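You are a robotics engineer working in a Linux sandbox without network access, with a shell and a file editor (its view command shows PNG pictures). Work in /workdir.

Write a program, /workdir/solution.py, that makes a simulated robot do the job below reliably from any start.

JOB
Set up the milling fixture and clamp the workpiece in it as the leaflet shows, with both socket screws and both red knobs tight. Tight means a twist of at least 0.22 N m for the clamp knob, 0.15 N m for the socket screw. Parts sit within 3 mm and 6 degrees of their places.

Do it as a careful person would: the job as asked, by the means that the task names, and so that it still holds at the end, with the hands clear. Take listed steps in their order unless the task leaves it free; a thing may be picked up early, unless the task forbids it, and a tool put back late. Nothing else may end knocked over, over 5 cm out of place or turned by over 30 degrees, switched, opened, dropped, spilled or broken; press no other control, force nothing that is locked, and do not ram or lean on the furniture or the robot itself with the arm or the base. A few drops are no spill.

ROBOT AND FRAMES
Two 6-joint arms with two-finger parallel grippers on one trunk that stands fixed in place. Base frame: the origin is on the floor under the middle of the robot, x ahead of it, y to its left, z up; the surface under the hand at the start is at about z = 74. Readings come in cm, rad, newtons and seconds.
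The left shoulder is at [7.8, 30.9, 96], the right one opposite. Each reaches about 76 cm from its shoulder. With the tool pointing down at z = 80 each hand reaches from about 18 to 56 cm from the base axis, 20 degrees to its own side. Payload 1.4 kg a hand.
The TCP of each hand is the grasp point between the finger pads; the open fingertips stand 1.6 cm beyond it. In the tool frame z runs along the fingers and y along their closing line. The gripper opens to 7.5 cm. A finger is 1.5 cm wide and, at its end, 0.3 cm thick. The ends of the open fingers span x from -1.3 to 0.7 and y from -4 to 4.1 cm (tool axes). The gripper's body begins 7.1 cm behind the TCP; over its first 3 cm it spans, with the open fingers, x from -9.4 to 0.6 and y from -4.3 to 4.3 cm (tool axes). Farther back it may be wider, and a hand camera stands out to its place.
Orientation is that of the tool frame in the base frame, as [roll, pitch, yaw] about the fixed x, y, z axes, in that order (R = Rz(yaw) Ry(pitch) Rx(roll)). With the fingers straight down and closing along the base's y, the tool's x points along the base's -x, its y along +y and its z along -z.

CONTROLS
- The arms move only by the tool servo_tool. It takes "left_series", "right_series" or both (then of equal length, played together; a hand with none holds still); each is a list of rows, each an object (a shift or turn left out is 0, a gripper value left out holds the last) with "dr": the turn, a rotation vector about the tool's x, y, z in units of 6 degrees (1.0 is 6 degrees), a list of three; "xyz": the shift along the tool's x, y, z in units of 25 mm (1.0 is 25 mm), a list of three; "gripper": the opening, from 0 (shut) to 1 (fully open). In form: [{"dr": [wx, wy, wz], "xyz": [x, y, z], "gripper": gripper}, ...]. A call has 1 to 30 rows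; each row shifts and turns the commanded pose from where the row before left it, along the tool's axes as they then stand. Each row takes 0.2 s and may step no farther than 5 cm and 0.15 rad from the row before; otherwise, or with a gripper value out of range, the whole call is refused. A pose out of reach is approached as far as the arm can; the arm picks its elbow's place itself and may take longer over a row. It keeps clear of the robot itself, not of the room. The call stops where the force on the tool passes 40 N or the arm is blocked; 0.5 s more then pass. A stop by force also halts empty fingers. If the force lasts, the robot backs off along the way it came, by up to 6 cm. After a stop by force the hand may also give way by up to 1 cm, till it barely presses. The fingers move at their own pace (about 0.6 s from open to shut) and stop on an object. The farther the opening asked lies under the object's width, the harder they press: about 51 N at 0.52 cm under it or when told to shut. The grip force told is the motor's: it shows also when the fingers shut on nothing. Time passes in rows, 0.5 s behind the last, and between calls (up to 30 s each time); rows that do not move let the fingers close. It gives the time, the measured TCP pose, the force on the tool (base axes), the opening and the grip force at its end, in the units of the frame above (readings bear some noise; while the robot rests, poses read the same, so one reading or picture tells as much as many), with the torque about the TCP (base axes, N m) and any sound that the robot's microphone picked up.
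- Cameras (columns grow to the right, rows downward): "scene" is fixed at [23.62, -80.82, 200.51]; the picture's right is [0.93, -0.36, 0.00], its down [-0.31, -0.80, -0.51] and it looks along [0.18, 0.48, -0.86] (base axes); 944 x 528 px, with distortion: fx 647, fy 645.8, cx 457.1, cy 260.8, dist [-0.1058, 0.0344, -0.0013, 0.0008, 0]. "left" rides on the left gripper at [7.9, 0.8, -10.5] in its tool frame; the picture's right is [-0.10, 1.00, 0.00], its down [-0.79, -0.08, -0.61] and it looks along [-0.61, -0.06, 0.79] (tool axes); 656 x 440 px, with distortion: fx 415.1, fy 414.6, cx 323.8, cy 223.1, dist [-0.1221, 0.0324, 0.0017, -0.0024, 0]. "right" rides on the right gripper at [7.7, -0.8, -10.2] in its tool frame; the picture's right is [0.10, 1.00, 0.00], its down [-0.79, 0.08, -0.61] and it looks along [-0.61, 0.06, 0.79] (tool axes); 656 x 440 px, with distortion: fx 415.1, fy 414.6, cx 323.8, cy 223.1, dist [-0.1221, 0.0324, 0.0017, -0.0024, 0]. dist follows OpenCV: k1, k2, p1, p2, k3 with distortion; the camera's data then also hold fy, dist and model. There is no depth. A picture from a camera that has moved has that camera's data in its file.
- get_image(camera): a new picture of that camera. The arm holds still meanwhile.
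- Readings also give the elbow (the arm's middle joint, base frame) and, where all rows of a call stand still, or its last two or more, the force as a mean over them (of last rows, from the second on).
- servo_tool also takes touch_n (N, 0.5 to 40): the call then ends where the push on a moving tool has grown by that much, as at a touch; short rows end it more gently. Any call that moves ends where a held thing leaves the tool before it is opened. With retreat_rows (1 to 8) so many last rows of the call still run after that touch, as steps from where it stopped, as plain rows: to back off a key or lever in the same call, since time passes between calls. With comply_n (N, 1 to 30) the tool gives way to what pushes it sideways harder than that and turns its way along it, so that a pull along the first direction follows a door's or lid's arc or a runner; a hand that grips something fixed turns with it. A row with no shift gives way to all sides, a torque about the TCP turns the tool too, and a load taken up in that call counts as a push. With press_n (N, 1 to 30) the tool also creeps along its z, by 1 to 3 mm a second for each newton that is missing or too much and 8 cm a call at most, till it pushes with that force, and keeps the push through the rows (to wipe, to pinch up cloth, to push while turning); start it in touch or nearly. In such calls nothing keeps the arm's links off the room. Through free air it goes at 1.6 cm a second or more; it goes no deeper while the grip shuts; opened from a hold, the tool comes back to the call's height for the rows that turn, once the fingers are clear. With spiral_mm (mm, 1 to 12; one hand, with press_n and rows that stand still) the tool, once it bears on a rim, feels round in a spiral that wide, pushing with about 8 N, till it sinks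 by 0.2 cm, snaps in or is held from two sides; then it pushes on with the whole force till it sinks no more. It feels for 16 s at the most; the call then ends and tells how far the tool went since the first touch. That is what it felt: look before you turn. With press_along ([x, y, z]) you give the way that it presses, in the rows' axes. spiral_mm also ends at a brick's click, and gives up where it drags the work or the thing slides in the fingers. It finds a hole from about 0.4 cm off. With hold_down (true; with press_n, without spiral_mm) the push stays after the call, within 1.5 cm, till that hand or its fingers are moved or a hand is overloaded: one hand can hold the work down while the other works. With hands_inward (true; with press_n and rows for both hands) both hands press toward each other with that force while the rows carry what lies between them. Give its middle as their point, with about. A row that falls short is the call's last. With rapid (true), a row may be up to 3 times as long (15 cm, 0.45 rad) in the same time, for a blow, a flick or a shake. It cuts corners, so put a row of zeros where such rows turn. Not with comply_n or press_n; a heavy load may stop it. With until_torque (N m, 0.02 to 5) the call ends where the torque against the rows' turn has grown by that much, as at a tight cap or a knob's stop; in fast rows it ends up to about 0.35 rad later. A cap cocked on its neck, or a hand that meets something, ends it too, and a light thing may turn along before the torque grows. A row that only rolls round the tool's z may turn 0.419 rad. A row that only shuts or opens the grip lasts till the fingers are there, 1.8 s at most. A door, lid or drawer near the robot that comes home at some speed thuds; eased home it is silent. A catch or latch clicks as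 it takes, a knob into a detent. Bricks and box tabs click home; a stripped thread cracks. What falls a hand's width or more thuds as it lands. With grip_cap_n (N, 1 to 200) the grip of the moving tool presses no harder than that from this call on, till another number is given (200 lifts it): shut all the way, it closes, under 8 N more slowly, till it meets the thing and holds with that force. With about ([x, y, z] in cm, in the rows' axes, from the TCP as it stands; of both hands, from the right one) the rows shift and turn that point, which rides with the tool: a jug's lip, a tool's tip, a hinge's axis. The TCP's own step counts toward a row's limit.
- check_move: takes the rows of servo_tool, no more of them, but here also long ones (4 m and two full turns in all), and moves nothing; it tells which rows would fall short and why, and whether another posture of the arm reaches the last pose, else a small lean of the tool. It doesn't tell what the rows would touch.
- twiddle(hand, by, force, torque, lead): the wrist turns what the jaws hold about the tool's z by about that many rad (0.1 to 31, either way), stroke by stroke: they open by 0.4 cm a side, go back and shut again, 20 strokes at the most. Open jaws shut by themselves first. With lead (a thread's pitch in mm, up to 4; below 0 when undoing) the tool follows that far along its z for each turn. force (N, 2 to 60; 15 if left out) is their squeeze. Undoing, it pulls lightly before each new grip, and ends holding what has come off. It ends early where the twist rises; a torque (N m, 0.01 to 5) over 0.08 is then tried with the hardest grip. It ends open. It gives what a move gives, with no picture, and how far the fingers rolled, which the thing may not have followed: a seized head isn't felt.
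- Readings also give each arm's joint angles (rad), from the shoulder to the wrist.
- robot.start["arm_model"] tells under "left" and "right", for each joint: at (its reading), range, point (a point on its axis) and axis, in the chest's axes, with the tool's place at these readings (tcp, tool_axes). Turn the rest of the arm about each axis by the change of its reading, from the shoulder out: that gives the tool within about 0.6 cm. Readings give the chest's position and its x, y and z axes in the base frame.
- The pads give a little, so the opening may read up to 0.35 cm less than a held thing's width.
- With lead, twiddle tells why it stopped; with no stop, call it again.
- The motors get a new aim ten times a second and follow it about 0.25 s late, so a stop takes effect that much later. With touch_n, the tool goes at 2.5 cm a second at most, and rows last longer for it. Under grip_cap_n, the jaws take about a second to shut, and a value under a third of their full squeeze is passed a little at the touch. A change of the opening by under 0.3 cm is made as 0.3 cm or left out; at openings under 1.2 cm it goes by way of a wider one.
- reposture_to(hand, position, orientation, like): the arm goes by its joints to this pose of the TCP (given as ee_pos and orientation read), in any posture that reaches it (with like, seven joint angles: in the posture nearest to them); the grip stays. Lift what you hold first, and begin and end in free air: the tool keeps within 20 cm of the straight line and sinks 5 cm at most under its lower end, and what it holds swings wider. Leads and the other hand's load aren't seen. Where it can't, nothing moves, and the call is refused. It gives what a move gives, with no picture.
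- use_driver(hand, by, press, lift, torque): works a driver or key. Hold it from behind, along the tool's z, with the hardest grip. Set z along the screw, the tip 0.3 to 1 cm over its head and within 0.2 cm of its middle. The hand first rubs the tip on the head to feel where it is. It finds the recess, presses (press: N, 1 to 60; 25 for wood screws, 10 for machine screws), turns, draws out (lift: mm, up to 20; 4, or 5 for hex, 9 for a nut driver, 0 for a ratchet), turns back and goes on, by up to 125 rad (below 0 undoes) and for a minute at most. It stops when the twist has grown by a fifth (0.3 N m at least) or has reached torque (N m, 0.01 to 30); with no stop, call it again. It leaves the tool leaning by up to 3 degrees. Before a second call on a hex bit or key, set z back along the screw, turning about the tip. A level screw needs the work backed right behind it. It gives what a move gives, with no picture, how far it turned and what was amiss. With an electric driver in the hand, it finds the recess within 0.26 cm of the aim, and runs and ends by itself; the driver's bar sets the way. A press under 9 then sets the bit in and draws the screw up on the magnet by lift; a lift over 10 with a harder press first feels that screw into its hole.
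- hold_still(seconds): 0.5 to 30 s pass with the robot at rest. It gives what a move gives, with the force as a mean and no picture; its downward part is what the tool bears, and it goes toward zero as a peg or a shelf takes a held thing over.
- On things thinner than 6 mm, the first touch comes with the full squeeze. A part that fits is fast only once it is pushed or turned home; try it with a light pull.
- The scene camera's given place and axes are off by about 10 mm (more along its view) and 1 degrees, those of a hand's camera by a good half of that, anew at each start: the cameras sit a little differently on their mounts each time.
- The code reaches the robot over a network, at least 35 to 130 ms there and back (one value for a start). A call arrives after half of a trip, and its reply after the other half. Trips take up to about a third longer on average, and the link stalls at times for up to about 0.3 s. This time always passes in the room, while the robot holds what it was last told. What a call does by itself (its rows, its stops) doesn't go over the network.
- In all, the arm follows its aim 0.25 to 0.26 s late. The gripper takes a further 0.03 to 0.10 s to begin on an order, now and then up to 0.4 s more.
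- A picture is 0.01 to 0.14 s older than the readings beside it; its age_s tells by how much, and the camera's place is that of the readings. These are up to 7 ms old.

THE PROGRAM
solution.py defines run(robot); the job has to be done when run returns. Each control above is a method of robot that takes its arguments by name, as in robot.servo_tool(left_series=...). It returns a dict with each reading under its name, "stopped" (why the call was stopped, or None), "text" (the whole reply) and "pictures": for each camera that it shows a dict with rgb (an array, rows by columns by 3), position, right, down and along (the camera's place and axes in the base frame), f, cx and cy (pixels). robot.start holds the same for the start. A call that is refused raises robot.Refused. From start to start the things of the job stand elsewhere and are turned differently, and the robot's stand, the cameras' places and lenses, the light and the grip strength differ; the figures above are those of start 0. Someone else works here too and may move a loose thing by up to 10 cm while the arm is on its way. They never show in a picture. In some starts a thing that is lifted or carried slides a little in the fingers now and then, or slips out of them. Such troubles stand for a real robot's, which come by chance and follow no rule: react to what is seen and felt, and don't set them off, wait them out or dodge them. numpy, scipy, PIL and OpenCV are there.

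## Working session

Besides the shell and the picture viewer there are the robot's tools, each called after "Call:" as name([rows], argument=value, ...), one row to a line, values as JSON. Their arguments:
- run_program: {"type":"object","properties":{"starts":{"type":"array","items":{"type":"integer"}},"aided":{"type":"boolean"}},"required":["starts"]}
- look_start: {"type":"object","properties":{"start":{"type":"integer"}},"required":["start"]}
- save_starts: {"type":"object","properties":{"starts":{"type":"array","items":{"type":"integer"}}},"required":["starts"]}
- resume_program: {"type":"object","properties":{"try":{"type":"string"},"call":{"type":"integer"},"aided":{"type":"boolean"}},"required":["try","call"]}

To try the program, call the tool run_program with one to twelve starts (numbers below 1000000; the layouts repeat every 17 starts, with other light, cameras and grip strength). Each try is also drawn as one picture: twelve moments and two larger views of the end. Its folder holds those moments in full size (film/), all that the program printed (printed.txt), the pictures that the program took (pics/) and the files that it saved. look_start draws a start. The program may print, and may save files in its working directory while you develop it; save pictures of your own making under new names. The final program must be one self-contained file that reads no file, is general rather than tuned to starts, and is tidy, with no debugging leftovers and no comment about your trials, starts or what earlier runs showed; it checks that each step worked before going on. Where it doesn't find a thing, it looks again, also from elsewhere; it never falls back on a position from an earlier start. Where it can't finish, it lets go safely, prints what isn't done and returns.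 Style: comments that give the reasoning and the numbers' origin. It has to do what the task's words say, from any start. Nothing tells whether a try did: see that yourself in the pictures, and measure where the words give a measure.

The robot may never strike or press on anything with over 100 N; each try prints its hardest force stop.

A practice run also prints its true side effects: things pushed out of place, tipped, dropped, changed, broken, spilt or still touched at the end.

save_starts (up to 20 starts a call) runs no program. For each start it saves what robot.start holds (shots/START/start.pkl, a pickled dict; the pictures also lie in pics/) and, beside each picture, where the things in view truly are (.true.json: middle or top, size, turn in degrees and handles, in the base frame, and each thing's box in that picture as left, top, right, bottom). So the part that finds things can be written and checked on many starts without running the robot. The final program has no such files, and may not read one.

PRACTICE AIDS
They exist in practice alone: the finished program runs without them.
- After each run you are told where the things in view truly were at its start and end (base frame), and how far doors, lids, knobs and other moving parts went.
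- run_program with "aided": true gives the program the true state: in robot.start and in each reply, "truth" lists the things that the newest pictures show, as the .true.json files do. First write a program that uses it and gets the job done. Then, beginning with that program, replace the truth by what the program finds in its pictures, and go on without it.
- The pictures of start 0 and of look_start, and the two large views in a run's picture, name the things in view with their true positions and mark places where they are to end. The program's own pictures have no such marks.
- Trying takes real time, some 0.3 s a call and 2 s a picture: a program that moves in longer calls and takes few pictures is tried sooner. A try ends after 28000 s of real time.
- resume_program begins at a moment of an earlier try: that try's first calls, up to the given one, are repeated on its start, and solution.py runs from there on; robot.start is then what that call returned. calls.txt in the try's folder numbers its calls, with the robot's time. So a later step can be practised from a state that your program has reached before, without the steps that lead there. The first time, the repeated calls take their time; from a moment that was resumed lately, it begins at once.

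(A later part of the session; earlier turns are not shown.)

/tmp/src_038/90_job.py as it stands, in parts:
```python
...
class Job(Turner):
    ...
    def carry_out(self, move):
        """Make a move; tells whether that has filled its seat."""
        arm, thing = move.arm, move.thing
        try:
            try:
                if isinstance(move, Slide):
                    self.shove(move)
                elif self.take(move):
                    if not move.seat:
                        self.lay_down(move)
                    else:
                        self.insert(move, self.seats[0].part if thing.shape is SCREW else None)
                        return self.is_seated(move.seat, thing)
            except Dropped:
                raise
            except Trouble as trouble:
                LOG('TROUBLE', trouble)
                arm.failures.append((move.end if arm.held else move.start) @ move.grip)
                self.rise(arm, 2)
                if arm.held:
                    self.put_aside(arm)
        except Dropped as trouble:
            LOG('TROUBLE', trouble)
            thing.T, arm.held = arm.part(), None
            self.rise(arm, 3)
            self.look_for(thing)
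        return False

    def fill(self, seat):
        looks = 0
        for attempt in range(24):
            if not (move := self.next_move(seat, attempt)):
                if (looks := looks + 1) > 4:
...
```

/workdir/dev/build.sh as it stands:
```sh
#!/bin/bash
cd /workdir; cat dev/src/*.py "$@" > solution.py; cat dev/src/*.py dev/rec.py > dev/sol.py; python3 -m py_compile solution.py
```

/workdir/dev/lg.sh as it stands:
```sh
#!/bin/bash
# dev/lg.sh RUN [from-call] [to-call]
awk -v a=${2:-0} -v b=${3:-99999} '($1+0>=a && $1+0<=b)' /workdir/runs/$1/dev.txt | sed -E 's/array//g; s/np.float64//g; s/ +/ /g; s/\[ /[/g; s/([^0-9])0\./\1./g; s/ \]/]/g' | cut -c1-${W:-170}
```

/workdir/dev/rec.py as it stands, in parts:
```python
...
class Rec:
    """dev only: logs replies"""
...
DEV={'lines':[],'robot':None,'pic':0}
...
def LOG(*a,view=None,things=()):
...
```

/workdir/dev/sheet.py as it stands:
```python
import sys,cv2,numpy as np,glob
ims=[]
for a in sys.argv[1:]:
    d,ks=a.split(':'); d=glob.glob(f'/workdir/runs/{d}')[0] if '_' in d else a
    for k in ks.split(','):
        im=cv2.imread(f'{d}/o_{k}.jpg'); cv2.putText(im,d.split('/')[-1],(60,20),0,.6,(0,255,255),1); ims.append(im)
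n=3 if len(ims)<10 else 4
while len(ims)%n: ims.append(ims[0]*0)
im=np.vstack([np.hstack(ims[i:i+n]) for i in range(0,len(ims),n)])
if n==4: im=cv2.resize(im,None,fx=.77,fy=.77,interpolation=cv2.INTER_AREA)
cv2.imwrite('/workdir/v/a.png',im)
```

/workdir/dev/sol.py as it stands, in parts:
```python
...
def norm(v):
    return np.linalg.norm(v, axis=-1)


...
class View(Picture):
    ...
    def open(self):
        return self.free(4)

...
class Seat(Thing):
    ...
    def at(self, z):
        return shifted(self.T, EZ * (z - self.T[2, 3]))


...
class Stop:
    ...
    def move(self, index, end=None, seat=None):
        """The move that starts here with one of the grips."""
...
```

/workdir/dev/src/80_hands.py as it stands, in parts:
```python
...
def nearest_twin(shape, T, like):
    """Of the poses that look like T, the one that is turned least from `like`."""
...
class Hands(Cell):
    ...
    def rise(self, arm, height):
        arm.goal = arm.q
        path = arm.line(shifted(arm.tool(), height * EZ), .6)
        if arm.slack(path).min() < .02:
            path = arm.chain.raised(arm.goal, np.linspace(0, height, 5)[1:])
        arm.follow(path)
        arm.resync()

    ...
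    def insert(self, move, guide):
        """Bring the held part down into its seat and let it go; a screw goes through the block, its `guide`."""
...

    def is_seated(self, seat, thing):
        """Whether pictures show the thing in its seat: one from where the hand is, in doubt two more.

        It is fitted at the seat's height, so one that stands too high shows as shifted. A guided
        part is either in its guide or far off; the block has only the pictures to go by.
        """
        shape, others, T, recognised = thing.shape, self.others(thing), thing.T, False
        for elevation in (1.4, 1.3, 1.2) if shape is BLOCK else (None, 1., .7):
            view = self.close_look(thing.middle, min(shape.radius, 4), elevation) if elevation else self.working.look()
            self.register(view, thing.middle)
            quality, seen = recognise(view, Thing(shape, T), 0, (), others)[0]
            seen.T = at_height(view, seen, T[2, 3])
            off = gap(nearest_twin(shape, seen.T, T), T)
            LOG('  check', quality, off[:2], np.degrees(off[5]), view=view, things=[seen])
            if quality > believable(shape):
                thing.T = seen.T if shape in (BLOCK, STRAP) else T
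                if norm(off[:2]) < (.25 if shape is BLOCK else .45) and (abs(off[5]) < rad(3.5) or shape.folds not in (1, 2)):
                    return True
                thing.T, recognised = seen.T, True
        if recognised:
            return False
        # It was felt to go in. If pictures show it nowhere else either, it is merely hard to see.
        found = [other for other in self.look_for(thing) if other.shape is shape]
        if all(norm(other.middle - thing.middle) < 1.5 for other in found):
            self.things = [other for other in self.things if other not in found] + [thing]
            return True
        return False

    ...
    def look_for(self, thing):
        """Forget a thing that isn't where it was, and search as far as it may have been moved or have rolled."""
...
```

```bash
cd /workdir; python3 - <<'E'
import sys; sys.path.insert(0,'dev'); from ed import *
sub('80_hands.py','''    def is_seated(self, seat, thing):
''','''    def is_seated(self, seat, thing, felt=True):
''','''        if recognised:
            return False
        # It was felt to go in. If pictures''','''        if recognised or not felt:
            return False
        # It was `felt` to go in. If pictures''')
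sub('90_job.py','''            self.rise(arm, 3)
            self.look_for(thing)
        return False
''','''            self.rise(arm, 3)
            if move.seat and norm((thing.T - move.seat.T)[:2, 3]) < 1:      # it may have fallen into its place
                thing.T = nearest_twin(thing.shape, move.seat.at(move.seat.start), thing.T)
                if self.is_seated(move.seat, thing, felt=False):
                    return True
            self.look_for(thing)
        return False
''')
E
cat >> dev/e13.py <<'E'
CPU={}
def timed(f,name):
    def g(*a,**k):
        t=time.process_time()
        try: return f(*a,**k)
        finally: c=CPU.setdefault(name,[0,0]); c[0]+=time.process_time()-t; c[1]+=1
    return g
for _n in 'survey find_leaflet plan sources slide_plan fetch recognise register fit_in_hand route landings LOG checkpoint match_holes'.split(): globals()[_n]=timed(globals()[_n],_n)
for _c,_ns in ((Cell,'viewpoints'),(Turner,'best_sweep'),(Calibration,'solve'),(Arm,'send')):
    for _n in _ns.split(): setattr(_c,_n,timed(getattr(_c,_n),_n))
_dump=Rec.dump
def _d(self):
    import resource
    DEV['lines'].append('99999 CPU %.0f rss %d '%(time.process_time(),resource.getrusage(0).ru_maxrss/1024)+' '.join(f'{k}:{v[0]:.0f}/{v[1]}' for k,v in CPU.items())); _dump(self)
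Rec.dump=_d
E
dev/build.sh dev/rec.py dev/e13.py; df -h /workdir | tail -1; du -sh runs
```

```text
/dev/vda        252G  8.9G   73G  11% /
7.4G	runs
```

Call:
run_program(starts=[47,48,49,50,51,52,53,54], aided=true)

```text
start 47: the program ran to its end; ended at 3054 s after 1653 calls; force stops 0; side effects: none; picture: runs/039_start47/film.png
truly, at the start (base frame, cm): rest button middle [43.4, 16.3, 75.2], turned 148.0 degrees; rest button middle [25.1, 14.8, 75.2], turned 128.0 degrees; shoulder pin middle [35.9, 40.2, 75.9], turned -1.0 degrees; shoulder pin middle [33.3, 12.4, 75.9], turned 75.0 degrees; heel post middle [51.5, 2.0, 76.1], turned -6.0 degrees; heel post middle [27.8, -7.0, 76.1], turned 19.0 degrees; tooling ball middle [27.2, 25.4, 76.1], turned -2.0 degrees; aluminum workpiece middle [47.4, 28.1, 74.9], turned -148.0 degrees; strap clamp middle [35.0, -53.4, 74.6], turned -72.0 degrees; thick washer middle [38.4, -26.9, 74.4], turned 156.0 degrees; strap clamp middle [26.9, 3.9, 74.6], turned 60.0 degrees; thick washer middle [34.4, -22.1, 74.4], turned -20.0 degrees; setting block middle [55.5, -20.3, 74.8], turned -100.0 degrees; clamp knob middle [41.4, -43.9, 75.2], turned -177.0 degrees; clamp knob middle [34.6, -43.8, 75.2], turned 28.0 degrees; socket screw middle [28.4, -20.7, 74.5], turned 170.0 degrees
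truly, at the end (base frame, cm): shoulder pin middle [43.2, -1.2, 76.7], turned 0.0 degrees; heel post middle [41.7, -15.8, 76.9], turned 70.0 degrees; heel post middle [41.7, 5.8, 76.9], turned 19.0 degrees; tooling ball middle [48.3, -10.8, 76.9], turned 40.0 degrees; aluminum workpiece middle [41.7, -5.0, 78.1], turned 90.0 degrees; strap clamp middle [41.7, -13.0, 79.6], turned -90.0 degrees; thick washer middle [41.7, 2.8, 80.6], turned -100.0 degrees; strap clamp middle [41.7, 3.1, 79.6], turned 90.0 degrees; thick washer middle [41.6, -12.8, 80.6], turned 70.0 degrees; setting block middle [48.3, -0.3, 76.8], turned -92.0 degrees; clamp knob middle [41.7, 2.8, 82.2], turned -156.0 degrees; clamp knob middle [41.7, -12.8, 82.2], turned 99.0 degrees; socket screw middle [48.3, 1.4, 76.9], turned 39.0 degrees; socket screw middle [48.3, -2.2, 76.9], turned -64.0 degrees; yellow hex key middle [50.6, -44.1, 79.5], turned 7.0 degrees; plug block middle [35.0, 25.0, 75.0], turned -90.0 degrees
The fixture is set up and the workpiece is clamped.

start 48: the program ran to its end; ended at 2624 s after 1555 calls; force stops 1, the hardest at 40 N; side effects: none; picture: runs/039_start48/film.png
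truly, at the start (base frame, cm): rest button middle [55.7, 19.4, 75.2], turned -25.0 degrees; rest button middle [40.8, 3.4, 75.2], turned 159.0 degrees; shoulder pin middle [72.2, -3.0, 75.9], turned -116.0 degrees; heel post middle [42.3, -11.5, 76.1], turned -60.0 degrees; heel post middle [66.9, 23.1, 76.1], turned 36.0 degrees; tooling ball middle [67.0, -8.9, 76.1], turned 107.0 degrees; aluminum workpiece middle [58.7, 13.2, 74.9], turned -172.0 degrees; strap clamp middle [42.7, -34.8, 74.6], turned -88.0 degrees; thick washer middle [36.5, -57.3, 74.4], turned -139.0 degrees; strap clamp middle [54.2, -58.8, 74.6], turned 29.0 degrees; thick washer middle [37.6, -15.8, 74.4], turned -159.0 degrees; setting block middle [42.5, -24.2, 74.8], turned -96.0 degrees; clamp knob middle [46.0, -49.9, 75.2], turned -90.0 degrees; clamp knob middle [54.7, -48.1, 75.2], turned -116.0 degrees; socket screw middle [50.7, -37.4, 74.5], turned -79.0 degrees; socket screw middle [42.5, -44.5, 74.5], turned -170.0 degrees
truly, at the end (base frame, cm): rest button middle [55.7, 19.4, 75.2], turned -25.0 degrees; rest button middle [40.8, 3.4, 75.2], turned 159.0 degrees; shoulder pin middle [53.2, -6.2, 76.7], turned 165.0 degrees; shoulder pin middle [73.0, -4.4, 74.8], turned -37.0 degrees; heel post middle [42.3, -11.5, 76.1], turned -60.0 degrees; heel post middle [66.9, 23.1, 76.1], turned 36.0 degrees; tooling ball middle [67.0, -8.9, 76.1], turned 107.0 degrees; aluminum workpiece middle [58.7, 13.2, 74.9], turned -172.0 degrees; strap clamp middle [42.7, -34.8, 74.6], turned -88.0 degrees; thick washer middle [36.5, -57.3, 74.4], turned -139.0 degrees; strap clamp middle [54.2, -58.8, 74.6], turned 29.0 degrees; thick washer middle [37.6, -15.8, 74.4], turned -159.0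 degrees; setting block middle [58.3, -5.5, 76.8], turned -88.0 degrees; clamp knob middle [46.0, -49.9, 75.2], turned -90.0 degrees; clamp knob middle [54.7, -48.1, 75.2], turned -116.0 degrees; socket screw middle [58.3, -3.6, 76.9], turned -106.0 degrees
Giving up: the shoulder pin is out of reach
Not done: fit the shoulder pin, fit the rest button, fit the rest button, fit the tooling ball, fit the heel post, fit the heel post, fit the workpiece, fit the strap clamp, fit the strap clamp, fit the washer, fit the washer, fit the clamp knob, fit the clamp knob

start 49: the program ran to its end; ended at 2939 s after 1739 calls; force stops 0; side effects: none; picture: runs/039_start49/film.png
truly, at the start (base frame, cm): rest button middle [25.6, 9.9, 75.2], turned 80.0 degrees; rest button middle [30.4, 12.7, 75.2], turned 22.0 degrees; shoulder pin middle [62.1, 1.7, 75.9], turned 14.0 degrees; shoulder pin middle [49.6, 33.3, 75.9], turned -89.0 degrees; heel post middle [36.5, 47.5, 76.1], turned -119.0 degrees; heel post middle [50.5, 39.8, 76.1], turned -32.0 degrees; tooling ball middle [58.0, 0.5, 76.1], turned -88.0 degrees; aluminum workpiece middle [50.4, 23.4, 74.9], turned -116.0 degrees; strap clamp middle [34.7, -21.8, 74.6], turned 107.0 degrees; thick washer middle [40.1, -36.8, 74.4], turned -79.0 degrees; strap clamp middle [27.5, -3.2, 74.6], turned 150.0 degrees; thick washer middle [38.7, -49.1, 74.4], turned -43.0 degrees; setting block middle [62.5, -20.8, 74.8], turned 89.0 degrees; clamp knob middle [33.1, -31.1, 75.2], turned -118.0 degrees; clamp knob middle [27.7, -19.7, 75.2], turned 75.0 degrees; socket screw middle [27.7, -10.9, 74.5], turned 147.0 degrees
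truly, at the end (base frame, cm): rest button middle [25.6, 9.9, 75.2], turned 80.0 degrees; shoulder pin middle [49.6, 33.3, 75.9], turned -89.0 degrees; heel post middle [36.5, 47.5, 76.1], turned -119.0 degrees; heel post middle [50.5, 39.8, 76.1], turned -32.0 degrees; aluminum workpiece middle [50.4, 23.4, 74.9], turned -116.0 degrees; strap clamp middle [34.7, -21.8, 74.6], turned 107.0 degrees; strap clamp middle [27.5, -3.2, 74.6], turned 150.0 degrees; thick washer middle [38.7, -49.1, 74.4], turned -43.0 degrees; setting block middle [48.2, 4.5, 76.8], turned 87.0 degrees; socket screw middle [43.9, 46.2, 75.5], turned 47.0 degrees; plug block middle [35.0, 30.0, 75.0], turned -90.0 degrees
Giving up: the socket screw couldn't be fitted
Not done: tighten the setting block, tighten the socket screw, fit the socket screw, fit the shoulder pin, fit the shoulder pin, fit the rest button, fit the rest button, fit the tooling ball, fit the heel post, fit the heel post, fit the workpiece, fit the strap clamp, fit the strap clamp, fit the washer, fit the washer, fit the clamp knob, fit the clamp knob

start 50: the program ran to its end; ended at 2751 s after 1493 calls; force stops 0; side effects: none; picture: runs/039_start50/film.png
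truly, at the start (base frame, cm): rest button middle [38.7, 14.2, 75.2], turned 123.0 degrees; rest button middle [51.5, 36.0, 75.2], turned 13.0 degrees; shoulder pin middle [43.6, 43.1, 75.9], turned -9.0 degrees; shoulder pin middle [32.6, 5.9, 75.9], turned -66.0 degrees; heel post middle [58.5, 40.8, 76.1], turned -123.0 degrees; heel post middle [43.2, 47.7, 76.1], turned 165.0 degrees; tooling ball middle [60.4, -1.7, 76.1], turned 54.0 degrees; aluminum workpiece middle [62.6, 26.3, 74.9], turned 178.0 degrees; strap clamp middle [39.2, -47.3, 74.6], turned 161.0 degrees; thick washer middle [32.5, -14.7, 74.4], turned -131.0 degrees; strap clamp middle [46.4, -19.8, 74.6], turned 179.0 degrees; thick washer middle [66.6, 0.6, 74.4], turned 90.0 degrees; setting block middle [33.0, -3.0, 74.8], turned 70.0 degrees; clamp knob middle [47.0, -31.1, 75.2], turned -136.0 degrees; clamp knob middle [72.8, -26.0, 75.2], turned 21.0 degrees; socket screw middle [46.6, -41.2, 74.5], turned 160.0 degrees
truly, at the end (base frame, cm): shoulder pin middle [48.2, 3.8, 76.7], turned -113.0 degrees; heel post middle [46.7, 10.8, 76.9], turned 0.0 degrees; tooling ball middle [53.3, -5.8, 76.9], turned 52.0 degrees; aluminum workpiece middle [46.7, 0.0, 78.1], turned 90.0 degrees; strap clamp middle [46.7, 8.0, 79.6], turned 90.0 degrees; thick washer middle [46.7, 7.8, 80.6], turned -103.0 degrees; strap clamp middle [46.7, -8.0, 79.6], turned -90.0 degrees; thick washer middle [46.7, -7.8, 80.6], turned 56.0 degrees; setting block middle [53.3, 4.7, 76.8], turned 89.0 degrees; clamp knob middle [46.7, 7.8, 82.2], turned -142.0 degrees; clamp knob middle [46.7, -7.8, 82.2], turned -26.0 degrees; socket screw middle [53.3, 2.8, 76.9], turned -170.0 degrees; socket screw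 middle [53.3, 6.4, 76.9], turned 63.0 degrees; plug block middle [40.0, 30.0, 75.0], turned -90.0 degrees
The fixture is set up and the workpiece is clamped.

start 51: the program ran to its end; ended at 4093 s after 2407 calls; force stops 0; side effects: none; picture: runs/039_start51/film.png
truly, at the start (base frame, cm): rest button middle [56.0, 19.0, 75.2], turned -86.0 degrees; rest button middle [43.6, 13.3, 75.2], turned -178.0 degrees; shoulder pin middle [61.1, 23.4, 75.9], turned 106.0 degrees; shoulder pin middle [54.6, 13.0, 75.9], turned 173.0 degrees; heel post middle [32.3, 36.0, 76.1], turned 127.0 degrees; heel post middle [37.0, 10.3, 76.1], turned -26.0 degrees; tooling ball middle [62.5, 30.4, 76.1], turned -54.0 degrees; aluminum workpiece middle [62.9, 9.9, 74.9], turned -131.0 degrees; strap clamp middle [31.6, -9.9, 74.6], turned 115.0 degrees; thick washer middle [56.5, -53.5, 74.4], turned 152.0 degrees; strap clamp middle [34.8, -43.7, 74.6], turned 113.0 degrees; thick washer middle [65.0, -24.8, 74.4], turned -133.0 degrees; setting block middle [46.4, -30.0, 74.8], turned 67.0 degrees; clamp knob middle [36.5, -22.0, 75.2], turned 49.0 degrees; clamp knob middle [44.1, -41.9, 75.2], turned -138.0 degrees; socket screw middle [37.9, -29.4, 74.5], turned -153.0 degrees
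truly, at the end (base frame, cm): shoulder pin middle [48.2, -1.2, 76.7], turned 144.0 degrees; heel post middle [46.7, -15.8, 76.9], turned 37.0 degrees; tooling ball middle [53.3, -10.8, 76.9], turned -101.0 degrees; aluminum workpiece middle [46.7, -5.0, 78.1], turned 90.0 degrees; strap clamp middle [46.8, 3.0, 79.6], turned 90.0 degrees; thick washer middle [46.7, 2.8, 80.6], turned -133.0 degrees; strap clamp middle [46.6, -13.0, 79.6], turned -91.0 degrees; thick washer middle [46.6, -12.8, 80.6], turned -120.0 degrees; setting block middle [53.3, -0.4, 76.8], turned -87.0 degrees; clamp knob middle [46.7, -12.8, 82.2], turned -24.0 degrees; clamp knob middle [46.7, 2.8, 82.2], turned -76.0 degrees; socket screw middle [53.3, 1.4, 76.9], turned 93.0 degrees; socket screw middle [53.3, -2.2, 76.9], turned -78.0 degrees; yellow hex key middle [55.5, -43.5, 79.5], turned -14.0 degrees
The fixture is set up and the workpiece is clamped.

start 52: the program ran to its end; ended at 2983 s after 1596 calls; force stops 0; side effects: none; picture: runs/039_start52/film.png
truly, at the start (base frame, cm): rest button middle [48.1, 43.6, 75.2], turned 163.0 degrees; rest button middle [50.8, 52.1, 75.2], turned -52.0 degrees; shoulder pin middle [59.6, 23.9, 75.9], turned -45.0 degrees; shoulder pin middle [36.4, 21.4, 75.9], turned -6.0 degrees; heel post middle [53.1, 33.4, 76.1], turned -62.0 degrees; heel post middle [32.5, 18.8, 76.1], turned 40.0 degrees; tooling ball middle [59.8, 10.3, 76.1], turned -5.0 degrees; aluminum workpiece middle [68.4, 36.7, 74.9], turned -128.0 degrees; strap clamp middle [35.1, 0.0, 74.6], turned -11.0 degrees; thick washer middle [47.4, -29.9, 74.4], turned -118.0 degrees; strap clamp middle [41.4, -13.0, 74.6], turned 136.0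 degrees; thick washer middle [47.0, -36.1, 74.4], turned -166.0 degrees; setting block middle [39.5, 9.6, 74.8], turned -101.0 degrees; clamp knob middle [31.3, -29.1, 75.2], turned -1.0 degrees; clamp knob middle [36.8, -23.2, 75.2], turned 19.0 degrees; socket screw middle [68.0, -35.8, 74.5], turned -28.0 degrees
truly, at the end (base frame, cm): shoulder pin middle [48.2, 8.8, 76.7], turned -52.0 degrees; tooling ball middle [53.3, -0.8, 76.9], turned -6.0 degrees; aluminum workpiece middle [46.7, 5.0, 78.1], turned 90.0 degrees; strap clamp middle [46.7, -3.0, 79.6], turned -90.0 degrees; strap clamp middle [46.8, 13.0, 79.6], turned 89.0 degrees; thick washer middle [46.7, 12.8, 80.6], turned -166.0 degrees; setting block middle [53.4, 9.6, 76.8], turned -91.0 degrees; clamp knob middle [46.7, -2.8, 82.2], turned 83.0 degrees; clamp knob middle [46.7, 12.8, 82.2], turned -29.0 degrees; socket screw middle [53.3, 7.8, 76.9], turned -126.0 degrees; socket screw middle [53.3, 11.4, 76.9], turned 47.0 degrees; plug block middle [36.5, 36.6, 75.0], turned -107.0 degrees
The fixture is set up and the workpiece is clamped.

start 53: the program ran to its end; ended at 3108 s after 1757 calls; force stops 0; side effects: none; picture: runs/039_start53/film.png
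truly, at the start (base frame, cm): rest button middle [44.9, 10.5, 75.2], turned 15.0 degrees; rest button middle [49.3, 12.2, 75.2], turned 18.0 degrees; shoulder pin middle [27.0, -6.5, 75.9], turned 65.0 degrees; shoulder pin middle [52.5, 3.0, 75.9], turned 97.0 degrees; heel post middle [58.2, 0.6, 76.1], turned 33.0 degrees; heel post middle [44.4, 5.2, 76.1], turned -66.0 degrees; tooling ball middle [42.6, 20.0, 76.1], turned -49.0 degrees; aluminum workpiece middle [55.3, 25.3, 74.9], turned -112.0 degrees; strap clamp middle [29.7, -23.7, 74.6], turned -20.0 degrees; thick washer middle [48.3, -65.5, 74.4], turned 173.0 degrees; thick washer middle [34.8, -48.2, 74.4], turned 97.0 degrees; setting block middle [55.4, -7.1, 74.8], turned 59.0 degrees; clamp knob middle [48.1, -58.8, 75.2], turned -27.0 degrees; clamp knob middle [66.3, -30.7, 75.2], turned -147.0 degrees; socket screw middle [54.9, -19.3, 74.5], turned -41.0 degrees; socket screw middle [34.1, -36.8, 74.5], turned -97.0 degrees
truly, at the end (base frame, cm): shoulder pin middle [43.2, -11.2, 76.7], turned -37.0 degrees; heel post middle [41.7, -25.8, 76.9], turned 79.0 degrees; tooling ball middle [48.3, -20.8, 76.9], turned -49.0 degrees; aluminum workpiece middle [41.7, -15.0, 78.1], turned 90.0 degrees; strap clamp middle [41.7, -23.0, 79.6], turned -91.0 degrees; strap clamp middle [41.7, -7.1, 79.6], turned 90.0 degrees; thick washer middle [41.7, -7.3, 80.6], turned -173.0 degrees; setting block middle [48.2, -10.3, 76.8], turned 90.0 degrees; clamp knob middle [41.7, -7.2, 82.2], turned 86.0 degrees; clamp knob middle [41.7, -22.8, 82.2], turned -85.0 degrees; socket screw middle [48.3, -12.2, 76.9], turned -59.0 degrees; socket screw middle [48.3, -8.6, 76.9], turned 94.0 degrees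; yellow hex key middle [42.0, -50.4, 79.5], turned 2.0 degrees; key block middle [41.8, -45.4, 75.5], turned -88.0 degrees
The fixture is set up and the workpiece is clamped.

start 54: the program ran to its end; ended at 4214 s after 2383 calls; force stops 1, the hardest at 40 N; side effects: none; picture: runs/039_start54/film.png
truly, at the start (base frame, cm): rest button middle [56.8, 4.3, 75.8], turned -13.0 degrees; rest button middle [35.6, 21.2, 75.2], turned 28.0 degrees; shoulder pin middle [38.3, 7.0, 75.9], turned -81.0 degrees; shoulder pin middle [36.4, 2.6, 75.9], turned 80.0 degrees; heel post middle [60.3, 21.4, 76.1], turned -115.0 degrees; heel post middle [67.1, -11.4, 76.1], turned 176.0 degrees; tooling ball middle [52.9, 23.8, 76.1], turned 130.0 degrees; aluminum workpiece middle [73.6, 2.2, 74.9], turned 88.0 degrees; strap clamp middle [55.0, -38.4, 74.6], turned 92.0 degrees; thick washer middle [41.1, -25.9, 74.4], turned 74.0 degrees; strap clamp middle [69.8, -25.0, 74.6], turned 150.0 degrees; thick washer middle [37.5, -52.1, 74.4], turned -111.0 degrees; setting block middle [43.5, -49.5, 74.8], turned -93.0 degrees; clamp knob middle [37.6, -40.8, 75.2], turned 124.0 degrees; clamp knob middle [50.2, -52.7, 75.2], turned 35.0 degrees; socket screw middle [56.8, -30.0, 74.5], turned 126.0 degrees
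truly, at the end (base frame, cm): shoulder pin middle [53.2, -6.2, 76.7], turned 50.0 degrees; heel post middle [51.7, 0.8, 76.9], turned 169.0 degrees; heel post middle [51.7, -20.8, 76.9], turned -22.0 degrees; tooling ball middle [58.3, -15.8, 76.9], turned 82.0 degrees; aluminum workpiece middle [51.7, -10.0, 78.1], turned 89.0 degrees; strap clamp middle [51.8, -2.0, 79.6], turned 89.0 degrees; thick washer middle [51.7, -17.8, 80.6], turned -145.0 degrees; strap clamp middle [51.6, -18.0, 79.6], turned -90.0 degrees; thick washer middle [51.7, -2.2, 80.6], turned -98.0 degrees; setting block middle [58.3, -5.5, 76.8], turned -89.0 degrees; clamp knob middle [51.7, -17.8, 82.2], turned 155.0 degrees; clamp knob middle [51.7, -2.2, 82.2], turned 95.0 degrees; socket screw middle [58.3, -7.2, 76.9], turned -168.0 degrees; socket screw middle [58.3, -3.6, 76.9], turned 25.0 degrees
The fixture is set up and the workpiece is clamped.
```

```bash
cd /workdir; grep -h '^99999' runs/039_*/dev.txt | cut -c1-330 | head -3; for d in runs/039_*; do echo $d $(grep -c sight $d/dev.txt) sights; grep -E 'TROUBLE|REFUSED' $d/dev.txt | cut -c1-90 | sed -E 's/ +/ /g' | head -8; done
```

```text
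99999 CPU 173 rss 410 route:22/110 send:7/1096 viewpoints:1/14 match_holes:1/44 solve:1/4 find_leaflet:2/1 LOG:5/324 survey:37/1 checkpoint:0/22 sources:14/20 plan:44/20 register:10/76 recognise:7/41 fit_in_hand:7/65 landings:1/2 best_sweep:0/4
99999 CPU 327 rss 738 route:50/260 send:5/844 viewpoints:1/31 match_holes:1/41 solve:1/4 find_leaflet:3/1 LOG:2/140 survey:58/10 checkpoint:0/8 sources:54/22 plan:34/7 register:2/19 recognise:5/20 fit_in_hand:1/13 best_sweep:0/2 slide_plan:95/13
99999 CPU 1174 rss 402 route:31/161 send:6/1125 viewpoints:3/33 match_holes:1/43 solve:1/4 find_leaflet:3/1 LOG:7/385 survey:52/5 checkpoint:0/6 sources:42/51 plan:176/37 recognise:14/53 fit_in_hand:10/94 register:9/82 landings:27/125 fetch:25/31 slide_plan:776/6
runs/039_start47 20 sights
 434 721 TROUBLE the socket screw won't go in
 544 892 TROUBLE the socket screw won't go in
runs/039_start48 14 sights
 913 1566 TROUBLE a place can't be looked at
 919 1582 TROUBLE a place can't be looked at
1377 2325 TROUBLE a place can't be looked at
runs/039_start49 39 sights
 348 537 TROUBLE the socket screw won't go in
 521 791 TROUBLE the setting block doesn't stay in its place
 653 1006 TROUBLE the setting block won't go in
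 744 1150 TROUBLE the setting block won't go in
 846 1306 TROUBLE the setting block won't go in
 926 1435 TROUBLE the setting block won't go in
1037 1601 TROUBLE the setting block won't go in
1063 1648 TROUBLE the setting block slipped out of the fingers
runs/039_start50 20 sights
runs/039_start51 38 sights
 326 509 TROUBLE the socket screw won't go in
 343 538 TROUBLE the setting block doesn't stay in its place
 461 723 TROUBLE the setting block slipped out of the fingers
 541 845 TROUBLE the socket screw slipped out of the fingers
 780 1264 TROUBLE the socket screw slipped out of the fingers
1837 3019 TROUBLE the workpiece slipped out of the fingers
runs/039_start52 27 sights
runs/039_start53 22 sights
 244 447 TROUBLE the hand doesn't settle over its aim
 498 829 TROUBLE the socket screw won't go in
 673 1072 TROUBLE the socket screw won't go in
runs/039_start54 35 sights
 385 622 TROUBLE the setting block doesn't stay in its place
1215 2044 TROUBLE the rest button slipped out of the fingers
1466 2499 TROUBLE the heel post slipped out of the fingers
```

```bash
cd /workdir; W=135 dev/lg.sh 039_start49 130 520 | grep -v -E 'poise|stair' | head -60
```

```text
 139 217 survey knob:.80 knob:.79 block:.75 piece:.72 block:.72 asher:.69 post:.68 asher:.68 post:.67 screw:.67 screw:.66 utton:.64 cla
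 139 217 == ck 139 setting block
 145 263 sight setting block right cost 2.0 r0 lean 30 q [.82 .82 .41] off [-.19 -.13 .04] ERR[-.16 -.18 .04] y89 t0 #1
 152 274 grip miss [-.2 -.05 -.11] opening 5.88
 157 283 hand .85 [-.02 .07 -.02] reg 127 .70 [.09 -.01 -.06] at [-.08 -.06 1.05] ERR[.03 .04 -.05] y90 t1 #2
 164 292 probe [-.01 -.01 -.02] [-1.1 -.6 4.1]
 166 294 hand .75 [.01 -.01 -.09] reg 0 .00 [.09 -.01 -.06] at ERR[.08 .03 .01] y90 t1 #3
 168 296 hand .75 [. -. .] reg 123 .64 [.1 -.04 -.05] at [-.02 -.01 .01] ERR[.09 -. .01] y90 t1 #4
 168 296 square [.01 -. .] .22
 175 306 check .90 [-.09 -.02] -.52 ERR[.01 -.02 .] y90 t0 #5
 175 306 == ck 175 socket screw
 184 330 sight socket screw left cost 5.4 r0 lean 33 q [.73 .73 .29] off [.39 .05 .14] ERR[.24 .02 .24] y147 t81 #6
 192 341 grip miss [. -.01 .2] opening 1.16
 199 356 hand .61 [.49 .4 10.46] reg 31 .50 [-.09 .06 .07] at [-.25 -.43 1.71] ERR[.06 -.27 .39] y73 t2 #7
 203 361 hand .71 [.16 .02 5.01] reg 52 .61 [-.11 .15 .18] at [.78 -.11 1.7] ERR[.01 -.36 .59] y73 t10 #8
 209 367 hand .73 [.06 .03 1.35] reg 39 .45 [-.1 .14 .22] at [.7 -.19 1.55] ERR[-.06 -.43 .55] y73 t15 #9
 218 379 probe [.34 -.25 2.24] [-2.2 1.4 4.5] S[.5 .3 1.6]t18 B[-.1 . -.]y-1t0
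 228 391 hand .56 [.27 .15 2.] reg 33 .42 [-.1 .12 .19] at [.01 .02 1.45] ERR[-.06 -.56 .05] y53 t24 #10
 237 403 probe [-.05 -.27 1.67] [-1.7 2. 4.2] S[.1 .4 1.6]t24 B[-.1 -.2 -.]y0t0
 267 438 hand .33 [-.04 -.03 -.99] reg 45 .50 [-.03 .22 .19] at [.1 .4 1.51] ERR[.01 -.46 -.09] y53 t28 #11
 274 445 hand .68 [-.11 -.06 -2.42] reg 44 .51 [-.04 .16 .21] at [.58 -.3 1.57] ERR[.02 -.45 -.03] y55 t25 #12
 278 452 probe [-.14 -.32 1.64] [-2.5 -.2 2.4] S[-. .3 1.6]t23 B[-.1 -.1 -.]y1t0
 283 458 hand .71 [.08 -.02 1.23] reg 36 .47 [-.05 .21 .18] at [.02 -.21 1.9] ERR[.03 -.47 -.1] y55 t22 #13
 288 463 hand .74 [.06 -.03 .71] reg 51 .52 [-.02 .23 .25] at [1.06 .05 1.9] ERR[. -.42 .1] y55 t23 #14
 299 478 probe [.15 . 1.68] [-1.6 2.1 4.] S[.2 .5 1.6]t25 B[-.1 -.1 -.]y1t0
 317 499 hand .68 [-.08 -.07 -1.99] reg 56 .56 [-.03 .24 .23] at [.43 .66 1.53] ERR[.03 -.36 -.07] y55 t27 #15
 320 502 hand .71 [.08 -.02 1.28] reg 39 .46 [-.02 .14 .18] at [.59 -.73 1.59] ERR[.03 -.5 -.11] y56 t23 #16
 330 515 probe [-.26 -.55 1.61] [-1. 1.7 3.6] S[-.2 .1 1.6]t24 B[-.1 -.1 -.]y1t0
 348 537 TROUBLE the socket screw won't go in
 353 547 hand .82 [.06 -.05 .65] reg 0 .00 [-. .03 .04] at ERR[-.12 -.11 -.56] y-23 t105 #17
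 355 551 laid [-.22 . -.07 -. .01 .]
 364 566 block .87 [-.12 -.32] 1.00 ERR[-.01 -.19 -.25] y91 t0 #18
 369 579 sight socket screw left cost 6.3 r0 lean 33 q [.76 .76 .25] off [.4 .34 -.01] ERR[-.21 -.35 .09] y7 t82 #19
 375 588 grip miss [-.01 -.07 .02] opening 1.06
 380 598 hand .93 [-.16 -.1 -5.5] reg 29 .47 [-.11 .06 .12] at [-.23 .33 1.93] ERR[-.03 .18 .22] y2 t1 #20
 394 614 hand .71 [.02 .11 .99] reg 50 .70 [-.22 -.09 .14] at [.64 -.23 1.59] ERR[-.04 .23 .18] y1 t10 #21
 399 621 probe [-.01 -.29 1.89] [-2.7 .5 3.1] S[.2 -.2 1.6]t8 B[-.1 -.2 -.]y1t0
 415 639 hand 1.00 [.01 .12 1.51] reg 228 .91 [-.1 .05 -.08] at [-.52 .2 -1.3] ERR[.01 .17 -.] y1 t6 #22
 421 645 hand 1.00 [-.01 .06 .61] reg 241 .91 [-.09 .04 -.] at [.27 -.01 -1.02] ERR[-.02 .17 -.02] y2 t7 #23
 426 650 hand .82 [-.01 .03 .29] reg 222 .90 [-.08 .05 -.06] at [.26 .12 -1.26] ERR[-.04 .18 .04] y1 t6 #24
 434 660 let go S[1. -.3 .]t0 B[.8 -.4 -.]y-6t0
 436 662 check .10 [.04 .52] .00 ERR[-.96 .82 -.1] y130 t0 #25
 439 667 check .69 [1.07 -.26] .00 ERR[.07 .04 -.1] y130 t0 #26
 442 672 check .09 [.4 -.61] .00 ERR[-.6 -.31 -.1] y130 t0 #27
 445 676 block .87 [.84 -.34] 1.00 ERR[.04 .06 -.06] y84 t0 #28
 450 689 sight socket screw left cost 2.8 r0 lean 24 q [.62 .56 .34] off [-.07 -.04 .15] ERR[-.01 -. .05] y130 t0 #29
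 454 697 grip miss [.06 .06 .06] opening 1.17
 459 704 hand .66 [-.07 .01 -1.79] reg 156 .80 [.13 . .14] at [1.02 -.57 2.11] ERR[-.03 -.06 .21] y131 t2 #30
 469 717 probe [1.15 -.57 1.8] [-1.4 1.7 1.5] S[1.1 -.5 1.6]t2 B[.7 -.2 -.]y-4t0
 483 734 hand .52 [.11 .16 -.14] reg 133 .76 [.07 .13 .02] at [.8 -.3 -1.16] ERR[.3 -.21 -.06] y125 t37 #31
 489 741 hand .38 [.18 .1 1.29] reg 172 .83 [.09 .11 -.] at [-.07 -.15 -1.01] ERR[.33 -.24 -.11] y125 t36 #32
 494 747 let go S[-.6 -.9 -1.]t82 B[3.3 10.6 -1.5]y68t20
 496 748 check .12 [-.54 .4] .00 ERR[.06 1.3 .9] y-126 t82 #33
 499 753 check .36 [-.45 -.44] .00 ERR[.15 .46 .9] y-126 t82 #34
 502 757 check .14 [-.88 .29] .00 ERR[-.28 1.19 .9] y-126 t82 #35
 515 775 survey 
 518 786 block .07 [.73 .42] 1.00 ERR[-2.57 -10.18 1.5] y-22 t20 #36
```

```bash
cd /workdir; python3 dev/sheet.py 039_start49:6,7,8,9,12,20,21,30,31
```

```text
(no output)
```

View /workdir/v/a.png

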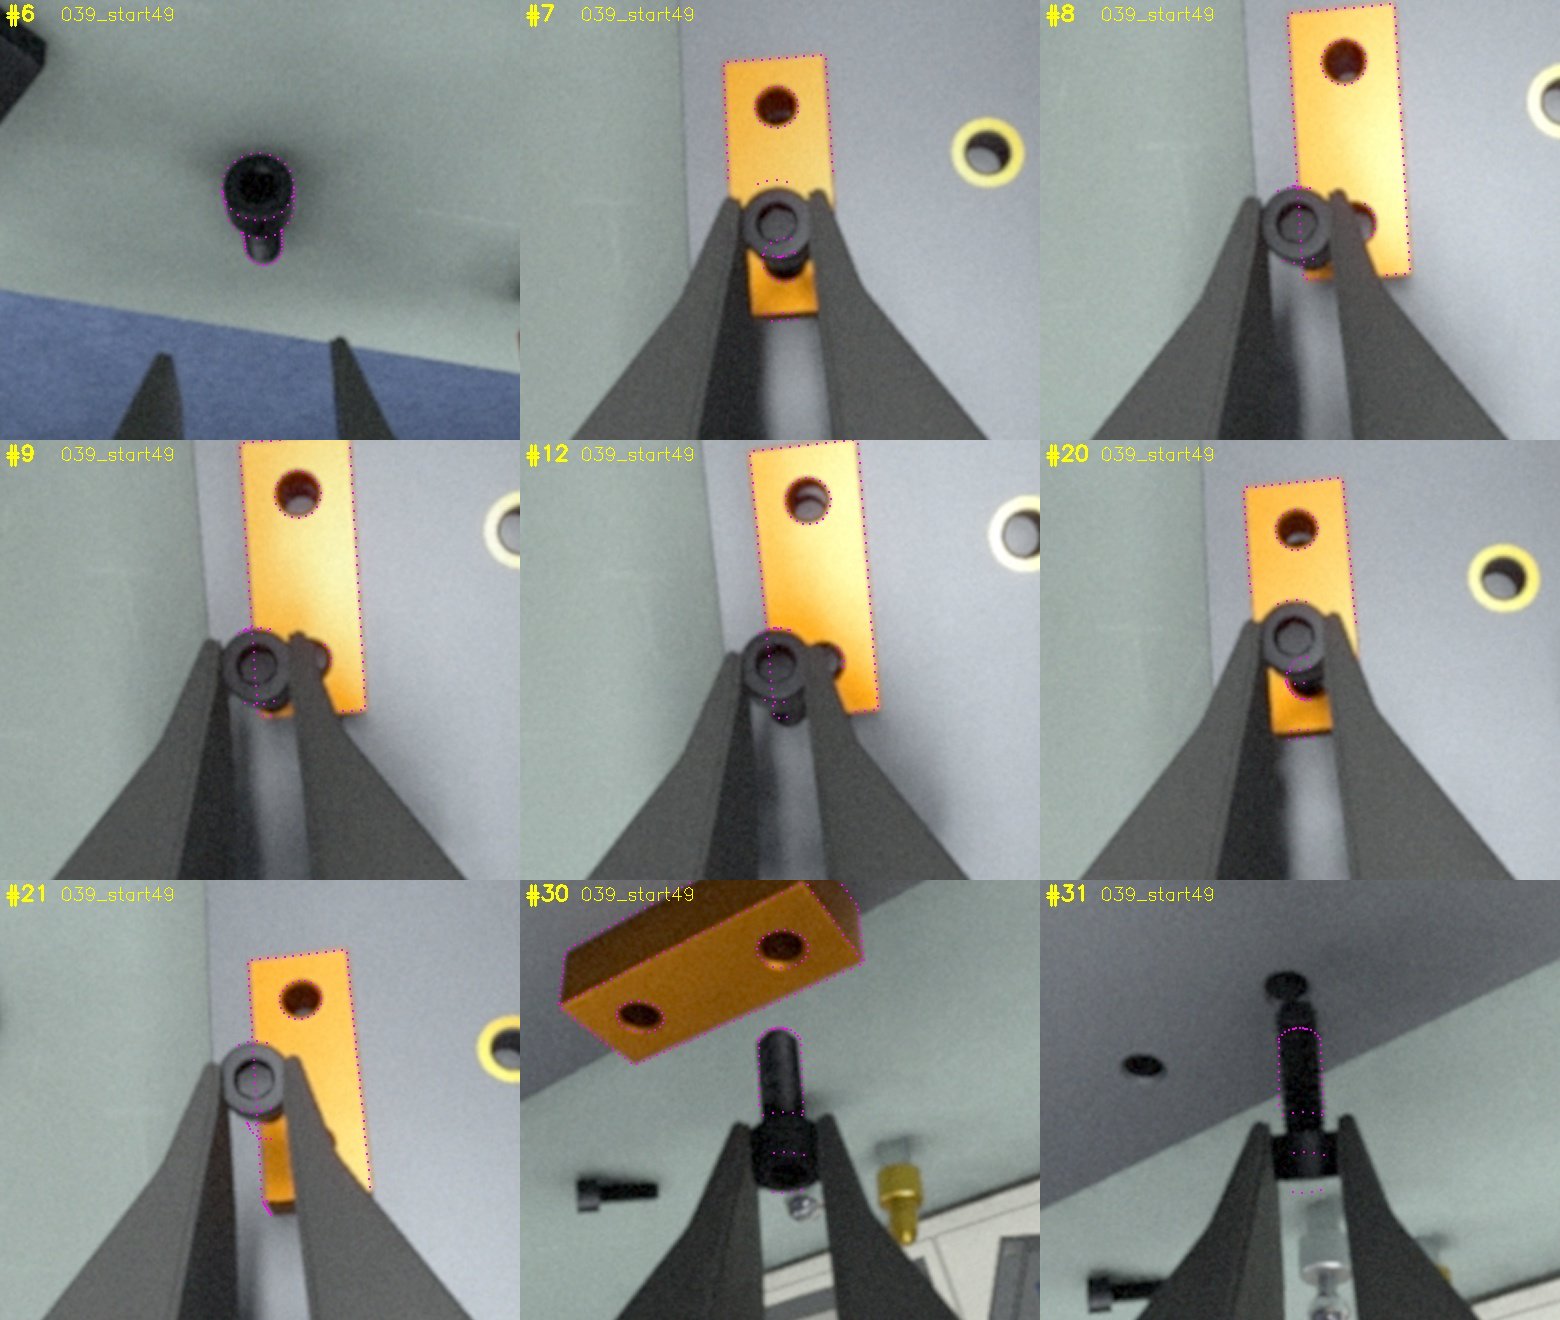

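```bash
cd /workdir; W=125 dev/lg.sh 039_start47 175 440 | grep -v -E 'poise' | awk '/sight/{n++} {print}' | grep -A22 -m1 -B0 -E '^ ?2[0-9][0-9] .*sight socket' | head -0; python3 - <<'E'
import re
for run,end in (('47',434),('47',544),('51',326),('53',498),('53',673)):
    L=[l for l in open(f'runs/039_start{run}/dev.txt').read().split('\n') if l[:4].strip().isdigit()]
    k=next(i for i,l in enumerate(L) if int(l[:4])==end and 'TROUBLE' in l)
    j=max(i for i in range(k) if 'sight' in L[i])
    print('==',run)
    for l in [l for l in L[j:k] if 'poise' not in l][:9]:
        l=re.sub(r' +',' ',l); l=re.sub(r'([^0-9])0\.',r'\1.',l).replace('[ ','[').replace(' ]',']'); print(l[:128])
E
```

```text
== 47
 297 537 sight socket screw right cost 5.5 r0 lean 33 q [.77 .76 .24] off [-.07 .06 .25] ERR[.05 -.06 .35] y0 t81 #19
 302 545 grip miss [.02 .02 .08] opening 1.17
 308 556 hand .82 [.44 .4 12.9] reg 15 .28 [. . -.] at [-.66 .43 1.81] ERR[.05 .21 .37] y-58 t2 #20
 313 561 hand .65 [.07 -.02 .94] reg 57 .93 [-.13 -.02 -.01] at [.36 .22 1.9] ERR[-.09 .24 .4] y-58 t13 #21
 316 567 probe [-.42 .34 1.56] [-2. -.4 .5] S[-.3 . 1.1]t11 B[-.1 -.1 -.]y-4t0
 324 577 stair 7 [.13 -. 2.] [-3.1 1.2 2.2] S[.2 -.3 1.6]t11 B[.1 -.1 -.]y1t0
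 329 584 stair 4 [-.28 -.05 1.97] [.1 -1. 2.3] S[-.2 -.3 1.6]t10 B[.1 -.1 -.]y1t0
 332 587 hand 1.00 [-.13 .1 -1.4] reg 23 .50 [-.13 -.02 -.01] at [-.36 -.01 1.51] ERR[-.15 .16 -.19] y-57 t10 #22
 335 593 probe [-.18 -.01 1.43] [-.4 -1.2 2.7] S[-.1 -.2 1.6]t11 B[.1 -.1 -.]y1t0
== 47
 453 762 sight socket screw right cost 7.6 r0 lean 33 q [.77 .75 .22] off [.08 .37 .26] ERR[.33 -.17 .35] y89 t82 #29
 459 772 grip miss [-.13 -.03 -.] opening 1.21
 465 785 hand .93 [.14 .38 8.03] reg 10 .24 [. . -.] at [-.07 .31 1.64] ERR[.1 .22 -.17] y-25 t2 #30
 471 792 hand 1.00 [-.02 .12 1.12] reg 55 .90 [-.12 -.03 .02] at [.62 .19 1.58] ERR[-.03 .25 -.32] y-24 t8 #31
 473 796 probe [-.01 -.05 1.32] [-1. -.2 3.1] S[-. -.3 1.6]t9 B[-. -.1 -.]y1t0
 476 800 stair 2 [.1 .02 1.32] [-1.7 .2 2.6] S[.1 -.2 1.6]t9 B[-. -.1 -.]y1t0
 478 803 stair 1 [.1 .03 1.32] [-1.7 -1.5 4.2] S[.1 -.2 1.6]t9 B[-. -.1 -.]y1t0
 481 806 hand 1.00 [-.08 .12 .37] reg 10 .22 [-.12 -.03 .02] at [.25 -.12 1.31] ERR[-.07 .16 -.19] y-25 t9 #32
 488 816 probe [.08 -.01 1.39] [-1.7 -.5 1.4] S[.1 -.2 1.6]t9 B[-. -.1 -.]y1t0
== 51
 184 322 sight socket screw right cost 9.2 r0 lean 39 q [.77 .77 .26] off [.1 .33 .14] ERR[-.05 .31 .24] y-153 t81 #7
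 191 333 grip miss [. -. -.01] opening 1.03
 197 345 hand 1.00 [.52 .33 11.64] reg 0 .00 [-. -. -.01] at [-.37 .4 1.81] ERR[.16 .11 .48] y-121 t2 #8
 206 355 hand .88 [-.03 -.06 -.88] reg 38 .72 [-.2 .13 -.03] at [.15 .09 1.39] ERR[.01 .29 .39] y-122 t12 #9
 217 370 probe [.02 .02 2.07] [-1.6 -.6 2.6] S[-. -.4 1.6]t11 B[-.1 -.1 -.]y0t0
 224 379 stair 6 [-.28 -.17 1.36] [-2.6 .1 .9] S[-.2 -.6 .9]t13 B[5.3 -1.1 -1.]y-84t20
 232 389 stair 7 [.03 -.06 1.4] [-1.6 -1. .4] S[.1 -.5 .9]t13 B[5.3 -1.1 -1.]y-84t20
 239 397 stair 6 [-. .02 1.35] [1.1 -.4 .4] S[-. -.4 .9]t12 B[5.3 -1.1 -1.]y-84t20
 242 400 hand .76 [.07 .03 .36] reg 6 .13 [-.2 .13 -.03] at [.05 -.05 1.81] ERR[-.07 .31 .61] y-121 t12 #10
== 53
 351 638 sight socket screw right cost 5.5 r0 lean 33 q [.75 .75 .28] off [-.02 -.17 .05] ERR[. -.18 .16] y167 t81 #22
 356 646 grip miss [.12 .09 .04] opening 1.04
 362 660 hand .77 [-.28 -.1 -5.13] reg 24 .67 [-. -. -.01] at [.37 -.28 1.74] ERR[-.06 -.14 .34] y-46 t2 #23
 369 667 hand .65 [-.13 -.16 -3.99] reg 31 .79 [.04 -.07 .05] at [1.09 -.16 1.3] ERR[.1 -.34 .39] y-46 t5 #24
 374 673 hand .72 [-.04 -.21 -3.25] reg 34 .85 [.04 -.06 .04] at [1.2 -.06 1.69] ERR[.1 -.37 .39] y-45 t9 #25
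 378 679 probe [.64 .14 2.09] [-2.5 -.2 2.9] S[.6 .5 1.7]t11 B[.1 .1 -.]y6t0
 381 683 stair 2 [.43 .14 2.14] [-1.4 2.1 2.5] S[.3 .5 1.8]t12 B[.1 .1 -.]y6t0
 382 685 stair 0 [.45 .13 2.15] [-3. .4 2.8] S[.4 .5 1.8]t12 B[.1 .1 -.]y6t0
 386 689 hand .58 [.19 .08 -.02] reg 0 .00 [.04 -.06 .04] at [.4 .15 2.09] ERR[.09 -.27 -.01] y-44 t12 #26
== 53
 517 871 sight socket screw right cost 6.9 r0 lean 33 q [.79 .78 .26] off [-.4 .17 .19] ERR[-.22 .01 .28] y77 t82 #33
 522 879 grip miss [-.02 .12 .08] opening 1.15
 528 892 hand .72 [-.3 -.23 -7.31] reg 23 .56 [. . -.] at [.32 -.3 1.73] ERR[.08 -.2 .31] y-30 t1 #34
 536 900 hand .72 [-.05 .05 -.38] reg 38 .79 [-. -.09 .07] at [1.06 .07 1.44] ERR[.08 -.22 .24] y-30 t7 #35
 539 906 probe [.51 .19 1.87] [-1.9 . 1.8] S[.5 .4 1.6]t8 B[.1 .1 -.]y6t0
 543 911 stair 3 [.44 .18 1.91] [-2.4 .1 3.2] S[.4 .3 1.6]t8 B[.1 .1 -.]y6t0
 544 913 stair 0 [.43 .18 1.91] [-1.8 1.2 2.4] S[.4 .3 1.6]t8 B[.1 .1 -.]y6t0
 547 916 hand .65 [.15 .05 .7] reg 15 .45 [-. -.09 .07] at [.16 .02 1.71] ERR[.06 -.09 .11] y-30 t7 #36
 558 928 hand .62 [. -.1 -1.1] reg 43 .78 [. -.13 .1] at [1.21 .05 1.73] ERR[.01 -.26 .12] y-30 t8 #37
```

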